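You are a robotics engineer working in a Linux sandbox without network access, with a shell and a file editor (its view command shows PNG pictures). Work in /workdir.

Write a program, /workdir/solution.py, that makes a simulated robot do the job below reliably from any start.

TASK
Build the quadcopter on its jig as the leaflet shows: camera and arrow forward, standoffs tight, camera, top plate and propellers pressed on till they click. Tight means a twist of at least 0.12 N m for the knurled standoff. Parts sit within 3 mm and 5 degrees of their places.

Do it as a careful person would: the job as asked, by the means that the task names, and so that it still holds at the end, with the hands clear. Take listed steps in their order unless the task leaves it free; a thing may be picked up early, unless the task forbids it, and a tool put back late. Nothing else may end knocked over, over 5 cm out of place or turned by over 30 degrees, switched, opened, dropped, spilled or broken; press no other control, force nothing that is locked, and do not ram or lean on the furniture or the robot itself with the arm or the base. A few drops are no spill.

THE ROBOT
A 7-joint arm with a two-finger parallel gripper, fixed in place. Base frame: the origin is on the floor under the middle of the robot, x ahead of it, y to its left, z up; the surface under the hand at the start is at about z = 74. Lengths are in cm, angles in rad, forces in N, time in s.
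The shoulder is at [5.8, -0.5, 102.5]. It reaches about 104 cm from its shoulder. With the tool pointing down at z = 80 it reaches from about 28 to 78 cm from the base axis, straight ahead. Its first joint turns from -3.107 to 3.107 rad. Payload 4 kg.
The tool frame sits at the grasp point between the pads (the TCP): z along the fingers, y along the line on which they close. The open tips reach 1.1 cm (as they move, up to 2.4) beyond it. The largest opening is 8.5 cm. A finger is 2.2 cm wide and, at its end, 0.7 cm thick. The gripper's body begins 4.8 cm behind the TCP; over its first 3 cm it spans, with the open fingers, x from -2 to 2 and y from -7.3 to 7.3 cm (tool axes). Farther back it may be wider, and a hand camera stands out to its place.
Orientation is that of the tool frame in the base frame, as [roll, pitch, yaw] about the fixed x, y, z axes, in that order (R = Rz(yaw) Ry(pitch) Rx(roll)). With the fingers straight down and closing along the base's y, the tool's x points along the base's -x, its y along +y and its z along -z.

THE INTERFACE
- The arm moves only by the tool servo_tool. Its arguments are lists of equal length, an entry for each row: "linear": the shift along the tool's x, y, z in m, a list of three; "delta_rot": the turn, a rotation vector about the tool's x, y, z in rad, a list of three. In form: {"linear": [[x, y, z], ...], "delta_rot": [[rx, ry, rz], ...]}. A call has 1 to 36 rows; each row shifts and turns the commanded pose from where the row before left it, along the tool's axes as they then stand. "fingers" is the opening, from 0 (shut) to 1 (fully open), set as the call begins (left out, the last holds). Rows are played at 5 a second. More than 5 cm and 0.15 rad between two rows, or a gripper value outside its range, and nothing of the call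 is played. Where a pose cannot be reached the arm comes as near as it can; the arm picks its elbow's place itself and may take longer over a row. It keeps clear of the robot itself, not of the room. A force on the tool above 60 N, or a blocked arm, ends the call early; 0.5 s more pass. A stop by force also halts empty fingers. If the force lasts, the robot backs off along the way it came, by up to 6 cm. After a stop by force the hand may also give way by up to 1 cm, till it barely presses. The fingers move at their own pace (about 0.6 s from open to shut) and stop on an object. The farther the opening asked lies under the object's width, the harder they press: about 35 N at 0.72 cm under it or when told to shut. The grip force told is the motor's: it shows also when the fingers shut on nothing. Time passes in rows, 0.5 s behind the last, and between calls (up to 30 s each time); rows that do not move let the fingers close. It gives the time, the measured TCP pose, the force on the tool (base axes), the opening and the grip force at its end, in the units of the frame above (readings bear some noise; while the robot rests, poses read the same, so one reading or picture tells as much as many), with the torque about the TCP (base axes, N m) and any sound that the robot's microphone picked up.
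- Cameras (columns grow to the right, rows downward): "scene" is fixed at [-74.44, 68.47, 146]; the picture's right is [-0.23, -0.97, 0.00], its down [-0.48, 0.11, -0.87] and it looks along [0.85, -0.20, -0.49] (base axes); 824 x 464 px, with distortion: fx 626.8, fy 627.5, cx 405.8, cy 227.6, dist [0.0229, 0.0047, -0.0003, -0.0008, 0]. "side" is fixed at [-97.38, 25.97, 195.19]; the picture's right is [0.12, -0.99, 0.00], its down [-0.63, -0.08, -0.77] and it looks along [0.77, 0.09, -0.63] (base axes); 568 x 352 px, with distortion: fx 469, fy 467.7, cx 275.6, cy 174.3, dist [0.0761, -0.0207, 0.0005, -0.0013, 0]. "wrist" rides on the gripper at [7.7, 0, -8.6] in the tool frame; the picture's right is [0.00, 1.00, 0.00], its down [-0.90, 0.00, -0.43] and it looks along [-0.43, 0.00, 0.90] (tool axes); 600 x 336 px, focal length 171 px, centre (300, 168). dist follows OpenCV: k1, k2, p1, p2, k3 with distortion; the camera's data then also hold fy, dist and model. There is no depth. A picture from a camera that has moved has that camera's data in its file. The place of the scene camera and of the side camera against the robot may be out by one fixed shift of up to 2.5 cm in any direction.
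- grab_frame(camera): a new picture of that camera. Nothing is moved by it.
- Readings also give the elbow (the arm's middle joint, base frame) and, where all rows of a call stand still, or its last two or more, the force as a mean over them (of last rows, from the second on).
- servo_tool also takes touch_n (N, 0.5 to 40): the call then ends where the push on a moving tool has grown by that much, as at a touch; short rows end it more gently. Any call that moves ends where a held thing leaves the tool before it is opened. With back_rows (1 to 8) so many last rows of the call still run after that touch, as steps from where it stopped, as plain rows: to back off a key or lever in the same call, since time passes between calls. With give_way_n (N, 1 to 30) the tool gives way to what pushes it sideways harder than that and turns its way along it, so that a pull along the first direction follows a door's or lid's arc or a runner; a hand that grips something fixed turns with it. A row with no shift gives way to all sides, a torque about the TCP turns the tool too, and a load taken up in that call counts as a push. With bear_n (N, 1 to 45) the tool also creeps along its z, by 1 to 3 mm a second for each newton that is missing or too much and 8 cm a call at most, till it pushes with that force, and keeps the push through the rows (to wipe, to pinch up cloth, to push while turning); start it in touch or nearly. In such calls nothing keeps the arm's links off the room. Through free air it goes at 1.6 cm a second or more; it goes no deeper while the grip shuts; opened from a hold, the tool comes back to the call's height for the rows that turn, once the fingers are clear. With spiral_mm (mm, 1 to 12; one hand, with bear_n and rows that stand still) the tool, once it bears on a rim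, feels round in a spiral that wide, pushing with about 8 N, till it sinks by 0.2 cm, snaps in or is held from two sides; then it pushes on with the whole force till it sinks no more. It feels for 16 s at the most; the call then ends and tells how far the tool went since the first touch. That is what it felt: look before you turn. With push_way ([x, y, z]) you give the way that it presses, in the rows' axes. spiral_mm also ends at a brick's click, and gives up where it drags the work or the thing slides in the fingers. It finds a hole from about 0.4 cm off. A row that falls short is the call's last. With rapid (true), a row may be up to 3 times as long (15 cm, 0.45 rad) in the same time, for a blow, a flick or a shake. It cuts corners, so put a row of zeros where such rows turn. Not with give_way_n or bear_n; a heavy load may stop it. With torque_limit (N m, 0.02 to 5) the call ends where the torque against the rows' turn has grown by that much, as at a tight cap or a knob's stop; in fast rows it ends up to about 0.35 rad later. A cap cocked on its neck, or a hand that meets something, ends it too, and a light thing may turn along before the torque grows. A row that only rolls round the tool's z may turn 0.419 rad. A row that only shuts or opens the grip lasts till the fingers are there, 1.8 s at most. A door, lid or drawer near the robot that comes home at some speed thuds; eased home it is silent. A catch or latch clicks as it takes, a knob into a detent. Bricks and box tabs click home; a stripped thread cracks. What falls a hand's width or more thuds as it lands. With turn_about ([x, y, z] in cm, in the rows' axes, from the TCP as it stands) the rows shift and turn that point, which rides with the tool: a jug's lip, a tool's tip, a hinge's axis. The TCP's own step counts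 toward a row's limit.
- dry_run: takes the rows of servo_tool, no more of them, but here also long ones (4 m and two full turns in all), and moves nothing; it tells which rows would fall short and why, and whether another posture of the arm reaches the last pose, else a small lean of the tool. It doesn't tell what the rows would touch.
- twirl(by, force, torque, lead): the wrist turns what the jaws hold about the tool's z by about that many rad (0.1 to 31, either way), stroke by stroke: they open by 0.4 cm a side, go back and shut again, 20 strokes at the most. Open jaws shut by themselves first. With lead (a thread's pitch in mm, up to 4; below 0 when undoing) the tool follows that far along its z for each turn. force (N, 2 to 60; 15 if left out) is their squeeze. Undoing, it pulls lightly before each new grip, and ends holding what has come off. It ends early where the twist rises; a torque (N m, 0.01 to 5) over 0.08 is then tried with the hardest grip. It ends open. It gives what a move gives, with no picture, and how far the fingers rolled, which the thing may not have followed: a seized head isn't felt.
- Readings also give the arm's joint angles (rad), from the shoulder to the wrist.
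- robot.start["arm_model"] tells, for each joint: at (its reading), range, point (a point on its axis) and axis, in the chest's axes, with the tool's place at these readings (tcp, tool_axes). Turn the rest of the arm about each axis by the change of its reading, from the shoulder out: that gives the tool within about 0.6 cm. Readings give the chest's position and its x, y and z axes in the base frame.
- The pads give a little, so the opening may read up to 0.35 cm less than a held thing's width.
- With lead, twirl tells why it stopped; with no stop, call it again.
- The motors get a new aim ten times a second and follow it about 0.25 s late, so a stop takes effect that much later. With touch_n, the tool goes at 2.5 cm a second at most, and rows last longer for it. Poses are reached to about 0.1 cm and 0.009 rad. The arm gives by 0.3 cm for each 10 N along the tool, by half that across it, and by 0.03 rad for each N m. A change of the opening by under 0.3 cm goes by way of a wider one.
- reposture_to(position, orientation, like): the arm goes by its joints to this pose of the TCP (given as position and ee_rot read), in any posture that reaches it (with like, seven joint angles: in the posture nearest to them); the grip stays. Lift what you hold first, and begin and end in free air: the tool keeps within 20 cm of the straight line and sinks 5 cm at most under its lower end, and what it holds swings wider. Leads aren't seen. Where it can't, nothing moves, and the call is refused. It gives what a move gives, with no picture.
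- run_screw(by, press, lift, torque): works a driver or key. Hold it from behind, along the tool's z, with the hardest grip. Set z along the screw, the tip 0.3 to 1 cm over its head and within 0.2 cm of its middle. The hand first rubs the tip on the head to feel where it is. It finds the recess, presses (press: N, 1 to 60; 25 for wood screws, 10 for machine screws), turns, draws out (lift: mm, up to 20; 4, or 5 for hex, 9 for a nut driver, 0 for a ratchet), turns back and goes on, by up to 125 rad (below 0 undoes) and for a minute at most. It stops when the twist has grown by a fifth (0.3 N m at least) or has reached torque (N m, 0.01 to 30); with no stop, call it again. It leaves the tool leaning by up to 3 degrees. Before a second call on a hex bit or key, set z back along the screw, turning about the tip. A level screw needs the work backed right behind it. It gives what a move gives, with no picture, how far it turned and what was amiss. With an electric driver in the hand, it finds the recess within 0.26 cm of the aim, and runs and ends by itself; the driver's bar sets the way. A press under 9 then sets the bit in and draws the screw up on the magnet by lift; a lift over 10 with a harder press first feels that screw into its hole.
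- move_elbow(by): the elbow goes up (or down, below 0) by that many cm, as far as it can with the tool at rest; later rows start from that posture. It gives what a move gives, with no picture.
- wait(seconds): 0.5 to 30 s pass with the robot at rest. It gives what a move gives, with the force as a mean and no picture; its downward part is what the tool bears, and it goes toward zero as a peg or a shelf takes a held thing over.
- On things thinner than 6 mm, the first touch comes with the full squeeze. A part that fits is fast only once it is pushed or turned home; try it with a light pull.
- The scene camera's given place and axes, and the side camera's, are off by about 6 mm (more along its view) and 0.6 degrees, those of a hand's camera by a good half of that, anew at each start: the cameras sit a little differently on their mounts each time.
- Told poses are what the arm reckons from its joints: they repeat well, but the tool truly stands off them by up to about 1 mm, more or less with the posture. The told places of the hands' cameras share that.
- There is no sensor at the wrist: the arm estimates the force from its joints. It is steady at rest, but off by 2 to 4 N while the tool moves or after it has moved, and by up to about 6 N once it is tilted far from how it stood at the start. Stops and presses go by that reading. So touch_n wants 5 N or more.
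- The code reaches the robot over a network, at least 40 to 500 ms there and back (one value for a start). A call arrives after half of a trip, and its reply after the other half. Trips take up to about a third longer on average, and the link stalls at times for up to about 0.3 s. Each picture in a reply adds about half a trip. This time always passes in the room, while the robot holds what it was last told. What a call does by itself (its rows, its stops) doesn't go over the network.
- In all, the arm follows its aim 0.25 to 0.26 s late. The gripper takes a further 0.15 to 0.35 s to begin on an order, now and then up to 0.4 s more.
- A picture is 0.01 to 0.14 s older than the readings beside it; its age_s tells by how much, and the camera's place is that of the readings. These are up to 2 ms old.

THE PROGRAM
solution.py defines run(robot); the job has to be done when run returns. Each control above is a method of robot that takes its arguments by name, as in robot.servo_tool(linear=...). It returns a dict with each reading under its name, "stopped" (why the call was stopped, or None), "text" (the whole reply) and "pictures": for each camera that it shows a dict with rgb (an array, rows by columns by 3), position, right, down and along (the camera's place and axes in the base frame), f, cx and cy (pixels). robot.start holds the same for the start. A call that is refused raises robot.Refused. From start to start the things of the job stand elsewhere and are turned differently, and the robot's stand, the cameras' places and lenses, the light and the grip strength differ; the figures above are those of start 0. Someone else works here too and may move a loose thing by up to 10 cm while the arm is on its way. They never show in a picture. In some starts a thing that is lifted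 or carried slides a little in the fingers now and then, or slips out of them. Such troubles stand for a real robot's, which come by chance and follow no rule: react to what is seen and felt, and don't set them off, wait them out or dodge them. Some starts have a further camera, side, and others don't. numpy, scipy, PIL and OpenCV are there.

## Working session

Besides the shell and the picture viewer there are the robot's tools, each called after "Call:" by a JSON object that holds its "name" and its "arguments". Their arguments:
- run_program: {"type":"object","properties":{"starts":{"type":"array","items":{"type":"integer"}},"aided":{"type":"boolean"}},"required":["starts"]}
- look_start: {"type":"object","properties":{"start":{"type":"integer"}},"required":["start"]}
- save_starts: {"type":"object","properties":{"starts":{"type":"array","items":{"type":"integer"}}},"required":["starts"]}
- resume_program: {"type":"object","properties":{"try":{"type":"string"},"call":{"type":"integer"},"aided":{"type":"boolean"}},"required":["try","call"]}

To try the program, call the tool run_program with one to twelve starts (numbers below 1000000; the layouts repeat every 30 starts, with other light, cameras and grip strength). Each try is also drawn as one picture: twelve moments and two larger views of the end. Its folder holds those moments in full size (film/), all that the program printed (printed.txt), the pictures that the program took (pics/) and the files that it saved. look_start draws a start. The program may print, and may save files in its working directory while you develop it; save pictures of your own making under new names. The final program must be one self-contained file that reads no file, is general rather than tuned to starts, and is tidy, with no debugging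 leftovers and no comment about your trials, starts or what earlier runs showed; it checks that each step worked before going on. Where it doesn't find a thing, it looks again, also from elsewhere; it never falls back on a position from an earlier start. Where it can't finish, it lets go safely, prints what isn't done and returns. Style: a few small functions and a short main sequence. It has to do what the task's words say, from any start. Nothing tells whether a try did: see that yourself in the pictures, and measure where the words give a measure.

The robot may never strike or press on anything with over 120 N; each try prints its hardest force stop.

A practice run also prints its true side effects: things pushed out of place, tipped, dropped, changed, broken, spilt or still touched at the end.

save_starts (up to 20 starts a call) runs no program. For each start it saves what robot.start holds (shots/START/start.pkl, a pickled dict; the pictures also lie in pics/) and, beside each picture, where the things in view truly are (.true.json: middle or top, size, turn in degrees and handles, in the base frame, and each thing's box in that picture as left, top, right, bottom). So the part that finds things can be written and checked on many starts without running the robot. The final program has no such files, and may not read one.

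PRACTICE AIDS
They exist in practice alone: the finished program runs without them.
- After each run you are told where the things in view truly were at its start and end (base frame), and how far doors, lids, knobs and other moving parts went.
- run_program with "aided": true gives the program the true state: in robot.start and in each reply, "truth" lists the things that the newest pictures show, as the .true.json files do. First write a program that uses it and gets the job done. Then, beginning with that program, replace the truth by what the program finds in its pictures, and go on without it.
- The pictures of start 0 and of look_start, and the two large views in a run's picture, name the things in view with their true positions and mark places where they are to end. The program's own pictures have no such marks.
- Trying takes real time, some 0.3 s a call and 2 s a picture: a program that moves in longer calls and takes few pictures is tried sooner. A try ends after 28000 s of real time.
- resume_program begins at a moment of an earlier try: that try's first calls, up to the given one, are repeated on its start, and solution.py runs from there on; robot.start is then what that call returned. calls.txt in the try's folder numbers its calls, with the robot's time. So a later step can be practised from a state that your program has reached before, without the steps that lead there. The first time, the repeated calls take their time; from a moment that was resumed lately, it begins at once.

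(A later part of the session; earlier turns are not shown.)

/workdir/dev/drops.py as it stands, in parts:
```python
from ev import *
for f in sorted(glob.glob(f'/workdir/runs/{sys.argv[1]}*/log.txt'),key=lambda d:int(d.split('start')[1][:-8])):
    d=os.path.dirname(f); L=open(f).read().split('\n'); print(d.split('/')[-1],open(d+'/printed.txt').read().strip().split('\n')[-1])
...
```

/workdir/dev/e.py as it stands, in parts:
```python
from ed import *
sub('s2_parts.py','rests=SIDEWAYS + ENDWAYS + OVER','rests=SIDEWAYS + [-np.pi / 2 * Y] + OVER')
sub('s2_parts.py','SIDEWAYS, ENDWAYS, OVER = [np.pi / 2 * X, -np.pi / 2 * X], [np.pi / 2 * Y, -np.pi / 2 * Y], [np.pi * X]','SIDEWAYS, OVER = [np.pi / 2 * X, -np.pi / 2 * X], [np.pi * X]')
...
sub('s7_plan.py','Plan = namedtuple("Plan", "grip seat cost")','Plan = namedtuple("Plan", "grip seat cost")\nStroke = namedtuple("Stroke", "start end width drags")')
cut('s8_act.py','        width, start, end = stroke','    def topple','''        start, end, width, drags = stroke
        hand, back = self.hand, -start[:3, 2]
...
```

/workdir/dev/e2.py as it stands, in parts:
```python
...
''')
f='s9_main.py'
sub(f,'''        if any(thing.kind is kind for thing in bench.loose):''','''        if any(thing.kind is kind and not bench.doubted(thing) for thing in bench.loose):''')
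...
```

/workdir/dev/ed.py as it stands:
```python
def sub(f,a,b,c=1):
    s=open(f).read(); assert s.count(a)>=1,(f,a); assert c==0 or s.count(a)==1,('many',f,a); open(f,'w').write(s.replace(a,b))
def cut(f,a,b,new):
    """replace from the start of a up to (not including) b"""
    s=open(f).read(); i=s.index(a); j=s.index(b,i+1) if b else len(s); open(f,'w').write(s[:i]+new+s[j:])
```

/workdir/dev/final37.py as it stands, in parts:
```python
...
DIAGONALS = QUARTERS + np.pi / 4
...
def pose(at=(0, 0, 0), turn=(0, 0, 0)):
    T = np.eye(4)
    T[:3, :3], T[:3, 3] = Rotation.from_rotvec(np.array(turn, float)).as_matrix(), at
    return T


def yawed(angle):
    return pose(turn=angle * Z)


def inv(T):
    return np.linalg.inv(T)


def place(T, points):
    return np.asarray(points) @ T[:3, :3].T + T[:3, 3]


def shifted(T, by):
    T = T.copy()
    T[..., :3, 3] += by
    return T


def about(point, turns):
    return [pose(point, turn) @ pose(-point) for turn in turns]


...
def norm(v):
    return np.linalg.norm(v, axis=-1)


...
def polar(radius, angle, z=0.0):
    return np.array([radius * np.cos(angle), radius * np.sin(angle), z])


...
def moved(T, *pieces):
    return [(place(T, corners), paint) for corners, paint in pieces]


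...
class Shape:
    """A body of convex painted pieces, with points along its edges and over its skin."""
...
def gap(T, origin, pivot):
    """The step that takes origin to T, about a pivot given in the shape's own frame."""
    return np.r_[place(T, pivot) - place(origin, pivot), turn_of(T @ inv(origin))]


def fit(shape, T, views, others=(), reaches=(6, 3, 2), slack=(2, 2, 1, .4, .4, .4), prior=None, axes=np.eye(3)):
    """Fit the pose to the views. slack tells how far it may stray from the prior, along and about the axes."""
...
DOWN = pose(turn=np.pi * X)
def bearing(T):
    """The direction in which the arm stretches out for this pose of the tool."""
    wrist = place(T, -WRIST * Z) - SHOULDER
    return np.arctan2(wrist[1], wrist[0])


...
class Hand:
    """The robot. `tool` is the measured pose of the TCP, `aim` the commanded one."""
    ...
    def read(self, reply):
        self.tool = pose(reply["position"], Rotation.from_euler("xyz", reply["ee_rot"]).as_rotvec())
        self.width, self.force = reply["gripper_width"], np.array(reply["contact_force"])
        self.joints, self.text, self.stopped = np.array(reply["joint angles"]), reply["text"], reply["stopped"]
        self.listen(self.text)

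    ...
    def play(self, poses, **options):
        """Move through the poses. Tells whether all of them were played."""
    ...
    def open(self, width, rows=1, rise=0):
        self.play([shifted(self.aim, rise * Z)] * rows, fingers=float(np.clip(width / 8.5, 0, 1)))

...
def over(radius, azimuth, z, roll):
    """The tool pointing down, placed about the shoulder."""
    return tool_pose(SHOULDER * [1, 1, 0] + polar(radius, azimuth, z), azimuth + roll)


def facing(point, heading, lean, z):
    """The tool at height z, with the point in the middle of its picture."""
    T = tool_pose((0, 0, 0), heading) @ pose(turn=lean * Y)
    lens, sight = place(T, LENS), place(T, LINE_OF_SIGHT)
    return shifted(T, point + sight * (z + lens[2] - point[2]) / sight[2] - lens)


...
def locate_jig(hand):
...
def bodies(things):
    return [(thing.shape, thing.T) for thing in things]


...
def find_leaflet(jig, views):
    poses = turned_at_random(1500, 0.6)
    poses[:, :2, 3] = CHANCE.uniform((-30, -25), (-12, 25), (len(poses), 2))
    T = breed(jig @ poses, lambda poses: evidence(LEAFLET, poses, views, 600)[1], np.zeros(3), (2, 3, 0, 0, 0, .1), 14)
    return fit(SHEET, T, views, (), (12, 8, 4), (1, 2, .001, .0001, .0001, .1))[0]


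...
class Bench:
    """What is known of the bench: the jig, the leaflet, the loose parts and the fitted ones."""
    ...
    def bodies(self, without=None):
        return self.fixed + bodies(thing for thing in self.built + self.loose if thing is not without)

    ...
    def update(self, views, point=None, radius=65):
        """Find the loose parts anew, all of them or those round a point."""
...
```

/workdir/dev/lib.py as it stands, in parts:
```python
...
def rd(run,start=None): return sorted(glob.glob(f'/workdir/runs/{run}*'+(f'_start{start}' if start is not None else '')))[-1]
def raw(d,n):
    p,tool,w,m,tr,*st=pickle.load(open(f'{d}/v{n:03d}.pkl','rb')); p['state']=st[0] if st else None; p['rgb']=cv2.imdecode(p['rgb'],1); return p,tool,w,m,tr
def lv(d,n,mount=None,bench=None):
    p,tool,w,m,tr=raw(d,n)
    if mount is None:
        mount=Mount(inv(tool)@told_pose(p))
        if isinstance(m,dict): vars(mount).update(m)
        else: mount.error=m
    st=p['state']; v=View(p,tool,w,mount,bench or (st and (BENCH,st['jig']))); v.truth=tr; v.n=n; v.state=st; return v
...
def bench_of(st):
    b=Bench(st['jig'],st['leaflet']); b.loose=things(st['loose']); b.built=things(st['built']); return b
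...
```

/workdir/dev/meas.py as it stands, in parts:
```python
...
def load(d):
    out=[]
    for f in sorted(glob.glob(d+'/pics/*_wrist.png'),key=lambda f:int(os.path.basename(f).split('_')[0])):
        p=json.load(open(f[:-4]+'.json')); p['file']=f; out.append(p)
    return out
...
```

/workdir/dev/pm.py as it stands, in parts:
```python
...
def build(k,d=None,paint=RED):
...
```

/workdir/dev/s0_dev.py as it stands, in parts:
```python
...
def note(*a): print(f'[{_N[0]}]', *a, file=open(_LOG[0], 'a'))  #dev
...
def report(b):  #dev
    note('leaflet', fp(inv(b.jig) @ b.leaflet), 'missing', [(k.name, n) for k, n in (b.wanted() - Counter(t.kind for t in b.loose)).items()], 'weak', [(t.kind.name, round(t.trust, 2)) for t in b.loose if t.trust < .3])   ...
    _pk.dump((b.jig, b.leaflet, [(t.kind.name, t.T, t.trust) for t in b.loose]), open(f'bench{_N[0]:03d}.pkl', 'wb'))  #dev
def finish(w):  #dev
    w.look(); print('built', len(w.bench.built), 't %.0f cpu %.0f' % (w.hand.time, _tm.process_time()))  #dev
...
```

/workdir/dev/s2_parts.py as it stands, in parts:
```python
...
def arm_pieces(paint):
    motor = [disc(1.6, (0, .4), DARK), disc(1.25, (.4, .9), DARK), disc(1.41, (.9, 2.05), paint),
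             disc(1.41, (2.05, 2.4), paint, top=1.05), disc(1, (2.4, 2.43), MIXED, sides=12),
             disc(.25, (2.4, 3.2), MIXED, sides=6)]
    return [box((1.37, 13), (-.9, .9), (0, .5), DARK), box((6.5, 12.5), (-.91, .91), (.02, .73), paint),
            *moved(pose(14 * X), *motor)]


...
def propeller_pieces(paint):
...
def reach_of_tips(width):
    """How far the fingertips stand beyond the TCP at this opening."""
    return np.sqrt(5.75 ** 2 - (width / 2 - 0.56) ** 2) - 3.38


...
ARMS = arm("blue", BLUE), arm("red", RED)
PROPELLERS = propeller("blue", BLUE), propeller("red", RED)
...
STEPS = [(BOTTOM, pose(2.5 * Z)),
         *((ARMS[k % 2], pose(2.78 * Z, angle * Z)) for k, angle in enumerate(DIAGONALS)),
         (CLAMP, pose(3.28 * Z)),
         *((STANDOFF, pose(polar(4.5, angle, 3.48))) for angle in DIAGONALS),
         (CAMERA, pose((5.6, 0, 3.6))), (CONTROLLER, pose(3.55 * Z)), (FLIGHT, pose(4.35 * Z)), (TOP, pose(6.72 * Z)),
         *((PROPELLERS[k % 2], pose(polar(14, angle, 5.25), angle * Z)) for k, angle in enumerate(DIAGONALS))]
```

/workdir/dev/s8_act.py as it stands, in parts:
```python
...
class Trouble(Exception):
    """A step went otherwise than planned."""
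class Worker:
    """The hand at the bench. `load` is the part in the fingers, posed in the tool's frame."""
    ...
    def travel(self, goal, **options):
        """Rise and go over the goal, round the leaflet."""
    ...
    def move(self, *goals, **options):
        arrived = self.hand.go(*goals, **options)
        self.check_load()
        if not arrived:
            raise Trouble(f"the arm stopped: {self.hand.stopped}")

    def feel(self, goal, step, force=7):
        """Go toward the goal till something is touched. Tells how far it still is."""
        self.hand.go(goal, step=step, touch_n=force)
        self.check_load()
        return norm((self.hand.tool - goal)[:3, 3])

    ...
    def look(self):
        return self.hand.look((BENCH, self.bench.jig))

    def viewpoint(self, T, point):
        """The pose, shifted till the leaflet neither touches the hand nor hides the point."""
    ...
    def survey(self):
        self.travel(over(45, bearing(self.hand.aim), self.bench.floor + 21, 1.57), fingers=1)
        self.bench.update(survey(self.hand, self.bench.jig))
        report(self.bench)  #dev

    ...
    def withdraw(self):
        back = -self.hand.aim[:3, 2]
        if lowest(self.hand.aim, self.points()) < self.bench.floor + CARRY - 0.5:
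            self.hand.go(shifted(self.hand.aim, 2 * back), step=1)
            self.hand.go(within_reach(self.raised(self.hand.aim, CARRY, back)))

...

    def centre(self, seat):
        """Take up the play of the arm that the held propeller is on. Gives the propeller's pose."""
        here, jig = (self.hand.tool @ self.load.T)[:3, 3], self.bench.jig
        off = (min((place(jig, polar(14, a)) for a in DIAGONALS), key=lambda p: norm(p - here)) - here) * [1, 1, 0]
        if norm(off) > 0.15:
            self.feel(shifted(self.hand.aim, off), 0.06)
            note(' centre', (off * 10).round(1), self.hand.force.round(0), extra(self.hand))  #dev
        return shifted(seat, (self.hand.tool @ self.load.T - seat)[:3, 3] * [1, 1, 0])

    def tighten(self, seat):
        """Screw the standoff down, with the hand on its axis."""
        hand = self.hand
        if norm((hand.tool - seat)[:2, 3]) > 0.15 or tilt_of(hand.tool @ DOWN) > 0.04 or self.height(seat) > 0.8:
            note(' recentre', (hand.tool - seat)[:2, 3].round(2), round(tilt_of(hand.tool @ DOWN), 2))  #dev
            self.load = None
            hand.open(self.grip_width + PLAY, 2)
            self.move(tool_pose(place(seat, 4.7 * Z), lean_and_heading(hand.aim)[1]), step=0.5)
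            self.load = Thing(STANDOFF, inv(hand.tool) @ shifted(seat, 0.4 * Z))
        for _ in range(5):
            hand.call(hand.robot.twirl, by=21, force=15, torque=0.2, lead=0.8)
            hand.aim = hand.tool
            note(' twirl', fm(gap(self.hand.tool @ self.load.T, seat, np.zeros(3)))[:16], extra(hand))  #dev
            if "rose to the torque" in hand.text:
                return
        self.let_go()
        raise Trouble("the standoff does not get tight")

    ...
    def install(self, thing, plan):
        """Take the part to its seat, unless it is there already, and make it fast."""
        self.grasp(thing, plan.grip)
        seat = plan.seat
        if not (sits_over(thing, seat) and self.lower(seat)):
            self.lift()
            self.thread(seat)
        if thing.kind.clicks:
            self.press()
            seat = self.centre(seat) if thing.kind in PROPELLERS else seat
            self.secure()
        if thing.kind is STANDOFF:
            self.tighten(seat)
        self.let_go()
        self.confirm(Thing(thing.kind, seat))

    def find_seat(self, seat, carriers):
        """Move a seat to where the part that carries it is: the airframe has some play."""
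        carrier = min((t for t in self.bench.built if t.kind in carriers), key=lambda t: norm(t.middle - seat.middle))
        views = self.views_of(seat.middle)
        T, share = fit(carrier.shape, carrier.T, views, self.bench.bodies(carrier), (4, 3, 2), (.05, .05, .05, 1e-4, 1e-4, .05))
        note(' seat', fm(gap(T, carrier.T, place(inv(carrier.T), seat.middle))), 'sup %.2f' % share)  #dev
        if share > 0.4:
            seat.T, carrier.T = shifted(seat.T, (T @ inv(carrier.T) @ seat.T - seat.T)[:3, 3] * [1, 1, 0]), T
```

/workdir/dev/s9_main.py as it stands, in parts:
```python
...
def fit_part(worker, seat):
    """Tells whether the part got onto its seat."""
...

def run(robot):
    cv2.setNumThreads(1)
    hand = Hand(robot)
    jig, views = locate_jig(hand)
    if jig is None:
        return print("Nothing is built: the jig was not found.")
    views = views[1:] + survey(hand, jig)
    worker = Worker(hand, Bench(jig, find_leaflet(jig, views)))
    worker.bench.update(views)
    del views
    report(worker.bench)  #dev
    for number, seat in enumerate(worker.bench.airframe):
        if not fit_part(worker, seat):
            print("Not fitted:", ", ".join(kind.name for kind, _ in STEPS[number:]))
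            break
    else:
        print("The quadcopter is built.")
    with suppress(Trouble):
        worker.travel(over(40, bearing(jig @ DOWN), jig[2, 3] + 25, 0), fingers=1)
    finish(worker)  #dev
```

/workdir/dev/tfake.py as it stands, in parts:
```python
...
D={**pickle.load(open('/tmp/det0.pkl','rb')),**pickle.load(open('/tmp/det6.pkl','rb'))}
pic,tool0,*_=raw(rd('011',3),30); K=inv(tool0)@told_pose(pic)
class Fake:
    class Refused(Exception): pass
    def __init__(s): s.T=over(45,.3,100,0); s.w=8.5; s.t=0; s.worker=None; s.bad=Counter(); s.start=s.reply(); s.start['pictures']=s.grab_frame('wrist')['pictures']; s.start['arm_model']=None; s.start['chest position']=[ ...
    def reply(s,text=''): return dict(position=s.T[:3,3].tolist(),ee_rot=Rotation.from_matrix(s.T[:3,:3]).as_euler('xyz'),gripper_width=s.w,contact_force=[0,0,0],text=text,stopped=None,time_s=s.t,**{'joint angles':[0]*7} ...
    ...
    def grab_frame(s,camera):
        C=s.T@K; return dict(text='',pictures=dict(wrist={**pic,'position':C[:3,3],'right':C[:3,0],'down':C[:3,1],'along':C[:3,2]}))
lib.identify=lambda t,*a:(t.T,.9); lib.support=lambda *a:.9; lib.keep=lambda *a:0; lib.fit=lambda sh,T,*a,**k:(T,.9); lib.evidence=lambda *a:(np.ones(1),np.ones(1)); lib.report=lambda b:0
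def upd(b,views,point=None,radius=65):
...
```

```bash
cd /workdir/dev; python3 - <<'EOF'
from ed import *
open('s2_parts.py','a').write('''
# An arm with its propeller on, in the frame of its motor, and the motors' places on the jig.
RIGGED = [Shape(moved(pose(-14 * X), *arm_pieces(paint)) + moved(pose(2.47 * Z), *propeller_pieces(paint))) for paint in (BLUE, RED)]
MOTORS = np.array([pose(polar(14, angle, 2.78), angle * Z) for angle in DIAGONALS])
''')
sub('s2_parts.py', '''RIGGED = [Shape(moved(pose(-14 * X), *arm_pieces(paint)) + moved(pose(2.47 * Z), *propeller_pieces(paint))) for paint in (BLUE, RED)]
''', '''RIGGED = [Shape(moved(pose(-14 * X), *arm_pieces(paint)) + moved(pose(2.47 * Z), *propeller_pieces(paint)))
          for paint in (BLUE, RED)]
''')
cut('s8_act.py', '    def centre(self, seat):', '    def tighten(self, seat):', '')
sub('s8_act.py', '''            seat = self.centre(seat) if thing.kind in PROPELLERS else seat
''', '''            if thing.kind in PROPELLERS:  # The arm may have given way.
                seat = shifted(seat, (self.hand.tool @ self.load.T - seat)[:3, 3] * [1, 1, 0])
''')
sub('s8_act.py', "self.bench.bodies(carrier), (4, 3, 2), (.05,", "self.bench.bodies(carrier), (6, 4, 3, 2), (.05,")
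open('s8_act.py','a').write('''
    # -------- truing

    def motor_offsets(self):
        """How far each motor of the finished airframe stands to the left of its place."""
        bench, views = self.bench, []
        core = bench.fixed + bodies(thing for thing in bench.built if thing.kind not in ARMS + PROPELLERS)
        middle, ahead, motors = place(bench.jig, 3 * Z), bearing(bench.jig @ DOWN), bench.jig @ MOTORS
        for rolls in ((-1.3, 0, 1.3), (2, -2)):
            for roll in rolls:
                self.travel(self.viewpoint(facing(middle, ahead + roll, 0.3, bench.floor + 15), middle), fingers=1)
                views.append(self.look())
            poses, shares = zip(*(fit(shape, motor, views, core, (6, 4, 3, 2), (.1, .1, .01, 1e-4, 1e-4, .05))
                                  for shape, motor in zip(2 * RIGGED, motors)))
            note(' motors', ((inv(motors) @ poses)[:, 1, 3] * 10).round(1), np.round(shares, 2))  #dev
            if min(shares) > 0.4:
                return (inv(motors) @ poses)[:, 1, 3]
        raise Trouble("the arms are not seen")

    def sway(self, motor, by):
        """Take a motor between the fingers and push it to the left. It springs back a little with the force."""
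        hand, way = self.hand, np.sign(by) * motor[:3, 1]
        above = motor @ pose((1.1 + reach_of_tips(2.8)) * Z)
        goal = min((above @ yawed(flip) @ DOWN for flip in (0, np.pi)), key=posture_cost)
        self.travel(shifted(goal, 5 * Z), fingers=0.55)
        self.move(shifted(goal, 3.6 * Z), step=2.5)
        if self.feel(goal, 0.4) < 0.3:
            hand.open(0, 3)
            idle = hand.force
            for _ in range(15):
                force = max((idle - hand.force) @ way, 0)
                if (hand.tool - goal)[:3, 3] @ way - 0.012 * force > abs(by) - 0.03 or force > 18:
                    break
                hand.play([shifted(hand.aim, 0.14 * way)] * 3)
            note(' sway %.2f went %.2f force %.0f steps %d' % (by, (hand.tool - goal)[:3, 3] @ way, force, _))  #dev
            hand.open(6.5, 3)
        self.withdraw()

    def true_up(self):
        """Tightening the standoffs drags the arms round. Tells whether the motors could be brought back to their places.
        A push turns the whole airframe within its play on the jig, and only then the one arm."""
        for pushes_left in range(10, -1, -1):
            with suppress(Trouble):
                offsets = self.motor_offsets()
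                worst, spread = abs(offsets).max(), np.ptp(offsets)
                if worst < 0.18 or not pushes_left:
                    return worst < 0.28
                by = 0.07 - spread if spread > 0.25 and pushes_left > 3 else spread / 2 - offsets.max()
                k = (by * offsets).argmin()
                self.sway(self.bench.jig @ MOTORS[k] @ pose(offsets[k] * Y), by)
        return False
''')
cut('s9_main.py', 'def run(robot):', None, '''def build(worker):
    """Fit the parts in the leaflet's order. Tells how it went."""
    for number, seat in enumerate(worker.bench.airframe):
        if not fit_part(worker, seat):
            return "Not fitted: " + ", ".join(kind.name for kind, _ in STEPS[number:])
    if not worker.true_up():
        return "Not done: the motors are not seen in their places."
    return "The quadcopter is built." if worker.hand.clicked else "Not done: a part has come loose."


def run(robot):
    cv2.setNumThreads(1)
    hand = Hand(robot)
    jig, views = locate_jig(hand)
    if jig is None:
        return print("Nothing is built: the jig was not found.")
    views = views[1:] + survey(hand, jig)
    worker = Worker(hand, Bench(jig, find_leaflet(jig, views)))
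    worker.bench.update(views)
    del views
    report(worker.bench)  #dev
    print(build(worker))
    with suppress(Trouble):
        worker.travel(over(40, bearing(jig @ DOWN), jig[2, 3] + 25, 0), fingers=1)
    finish(worker)  #dev
''')
EOF
cat > t.py <<'EOF'
from lib import *
import lib
# find_seat convergence from perturbed starts
for s in (56,65,62):
    d=rd('036',s); L=[l for l in open(d+'/log.txt') if ' seat [' in l]
    for j,l in enumerate(L):
        n=int(l[1:l.index(']')]); V=[lv(d,i) for i in range(n-2,n+1)]; b=bench_of(V[-1].state)
        arm=b.built[5] if j==0 else b.built[j]; out=[]
        for a in ((0,) if j==0 else (0,-.04,.04)):
            T0=arm.T@about(3.5*X,[a*Z])[0]
            T,sh=fit(arm.shape,T0,V,b.bodies(arm),(6,4,3,2),(.05,.05,.05,1e-4,1e-4,.05)); out.append('%s %.2f'%((gap(T,arm.T,(5.6 if j==0 else 14)*X)[:2]*10).round(1),sh))
        print(s,l[l.index('seat'):][:22],*out)
EOF
OMP_NUM_THREADS=1 python3 t.py
cat > t1.py <<'EOF'
# kinematic test of true_up with a toy frame model
from lib import *
import lib,warnings,types; warnings.simplefilter('ignore')
src=open('tfake.py').read(); exec(src[src.index('pic,tool0'):src.index('lib.identify=')])
lib.keep=lambda *a:0
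rng=np.random.default_rng(0)
for s in range(54,66):
    d=rd('036',s); N=len(glob.glob(d+'/v*.pkl')); b=bench_of(raw(d,N)[0]['state'])
    r=Fake(); r.next_w=2.82; r.T=over(45,bearing(b.jig@DOWN),100,0); r.start.update(r.reply()); r.start['pictures']=r.grab_frame('wrist')['pictures']
    w=r.worker=Worker(Hand(r),b); log=[]; lib.note=lambda *a:log.append(' '.join(map(str,a)))
    S=dict(f=rng.uniform(-.24,.24),r=rng.uniform(-.3,.35,4),n=0)
    def fit_(sh,T,*a):
        k=np.argmin(norm((b.jig@MOTORS-T)[:,:3,3])); return T@pose((S['f']+S['r'][k]+rng.normal()*.03)*Y),.8
    lib.fit=fit_
    def sway(motor,by,w=w):
        Worker.sway(w,motor,by); k=np.argmin(norm((b.jig@MOTORS-motor)[:,:3,3])); by=by*rng.uniform(.7,1.1)+rng.normal()*.05
        f=np.clip(S['f']+by,-.24,.24); S['r'][k]=np.clip(S['r'][k]+by-(f-S['f']),-.35,.4); S['f']=f; S['n']+=1
    w.sway=sway; before=(S['f']+S['r']).round(2)
    print(s,w.true_up(),S['n'],before,(S['f']+S['r']).round(2),'t %.0f'%r.t,{k[:9] for k in r.bad})
EOF
OMP_NUM_THREADS=1 python3 t1.py 2>&1 | tail -20
```

```text
56 seat [-0.1 0.8 0.3 -0. [-0.   0.7] 0.63
56 seat [0.8 0.7 0.4 -0.0 [0.8 0.7] 0.84 [0.8 0.7] 0.84 [0.8 0.7] 0.85
56 seat [-0.4 -0.7 0.1 0. [-0.4 -0.7] 0.83 [-0.4 -0.7] 0.83 [-0.4 -0.7] 0.83
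56 seat [3.8 0.3 0.3 0.0  [3.8 0.3] 0.81 [3.8 0.3] 0.81 [3.8 0.3] 0.80
56 seat [-0.0 -2.7 0.1 -0 [-0.  -2.7] 0.88 [-0.  -2.7] 0.87 [-0.  -2.7] 0.88
65 seat [-0.2 0.3 0.1 -0. [-0.2  0.3] 0.53
65 seat [0.7 0.5 0.3 -0.0 [0.7 0.5] 0.80 [0.7 0.5] 0.78 [0.7 0.5] 0.77
65 seat [-0.2 4.1 -0.4 0. [-0.2  4.1] 0.75 [-0.2  4.1] 0.75 [-0.2  4.1] 0.76
65 seat [2.1 0.1 -0.0 -0. [2.1 0.1] 0.68 [2.1 0.1] 0.69 [2.1 0.1] 0.65
65 seat [0.0 0.1 -0.5 0.0 [0.  0.1] 0.76 [0.1 0.1] 0.76 [0.  0.1] 0.77
62 seat [0.6 -0.1 -0.1 0. [ 0.6 -0. ] 0.45
62 seat [2.8 0.6 0.1 0.0  [2.8 0.6] 0.80 [2.7 0.6] 0.78 [2.8 0.6] 0.79
62 seat [-0.4 1.1 0.0 0.0 [-0.4  1.1] 0.77 [-0.4  1.1] 0.78 [-0.4  1.1] 0.77
62 seat [-2.2 0.7 -0.2 0. [-2.2  0.7] 0.74 [-2.2  0.6] 0.71 [-2.2  0.7] 0.75
62 seat [-0.3 -2.3 -0.4 - [-0.3 -2.3] 0.78 [-0.2 -2.4] 0.76 [-0.3 -2.3] 0.79
54 True 4 [-0.06 -0.21 -0.22  0.29] [ 0.07 -0.08 -0.1  -0.  ] t 111 {'hit -0.25', 'hit -0.14', 'hit -0.34', 'hit -0.30', 'hit -0.11', 'hit -0.07', 'hit -0.09', 'hit -0.35', 'hit -0.33', 'hit -0.16'}
55 True 5 [0.15 0.01 0.12 0.38] [ 0.1  -0.04  0.07  0.03] t 132 {'hit -0.18', 'hit -0.32', 'hit -0.08', 'hit -0.34', 'hit -0.12', 'hit -0.07', 'hit -0.21', 'hit -0.35', 'hit -0.15', 'hit -0.29', 'hit -0.22'}
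56 True 3 [ 0.29 -0.   -0.05  0.07] [ 0.   -0.05 -0.1   0.03] t 83 {'hit -0.18', 'hit -0.13', 'hit -0.27', 'hit -0.12'}
57 True 4 [0.17 0.01 0.38 0.46] [ 0.02 -0.14 -0.02  0.11] t 117 {'hit -0.20', 'hit -0.24', 'hit -0.13', 'hit -0.18', 'hit -0.25', 'hit -0.32', 'hit -0.17', 'hit -0.11', 'hit -0.10', 'hit -0.35', 'hit -0.06', 'hit -0.31'}
58 True 6 [-0.08 -0.    0.26  0.14] [-0.02  0.06 -0.01  0.14] t 156 {'hit -0.20', 'hit -0.18', 'hit -0.24', 'hit -0.25', 'hit -0.32', 'hit -0.34', 'hit -0.12', 'hit -0.11', 'hit -0.15', 'hit -0.35', 'hit -0.33', 'hit -0.29', 'hit -0.06'}
59 True 4 [ 0.39  0.46  0.06 -0.  ] [ 0.02  0.09  0.01 -0.06] t 113 {'hit -0.20', 'hit -0.26', 'hit -0.25', 'hit -0.05', 'hit -0.34', 'hit -0.12', 'hit -0.11', 'hit -0.09', 'hit -0.07', 'hit -0.35', 'hit -0.21', 'hit -0.06'}
60 True 7 [-0.13  0.07  0.38  0.12] [-0.03 -0.06  0.13  0.03] t 185 {'hit -0.20', 'hit -0.24', 'hit -0.26', 'hit -0.32', 'hit -0.08', 'hit -0.34', 'hit -0.12', 'hit -0.30', 'hit -0.10', 'hit -0.35', 'hit -0.33', 'hit -0.06', 'hit -0.22', 'hit -0.16'}
61 True 9 [-0.09 -0.01 -0.29 -0.1 ] [-0.06 -0.08 -0.   -0.05] t 237 {'hit -0.13', 'hit -0.27', 'hit -0.24', 'hit -0.25', 'hit -0.23', 'hit -0.34', 'hit -0.14', 'hit -0.30', 'hit -0.28', 'hit -0.09', 'hit -0.11', 'hit -0.35', 'hit -0.10', 'hit -0.33', 'hit -0.19'}
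62 True 4 [ 0.23 -0.25 -0.05 -0.37] [ 0.03 -0.02 -0.06 -0.14] t 113 {'hit -0.20', '0.6/75', 'hit -0.32', '0.6/73', 'hit -0.34', 'reach', 'hit -0.30', '0.6/74', 'hit -0.35', 'hit -0.06'}
63 True 2 [-0.37 -0.41 -0.04 -0.29] [-0.09 -0.13  0.05 -0.02] t 63 {'hit -0.24', 'hit -0.26', 'hit -0.34', 'hit -0.12', 'hit -0.35'}
64 True 5 [0.4  0.12 0.17 0.4 ] [ 0.1  -0.06 -0.01  0.11] t 134 {'hit -0.13', 'hit -0.24', 'hit -0.27', 'hit -0.14', 'hit -0.34', 'hit -0.28', 'hit -0.10', 'hit -0.35', 'hit -0.15', 'hit -0.29', 'hit -0.06', 'hit -0.22'}
65 True 0 [-0.08 -0.11 -0.02  0.04] [-0.08 -0.11 -0.02  0.04] t 10 set()
```

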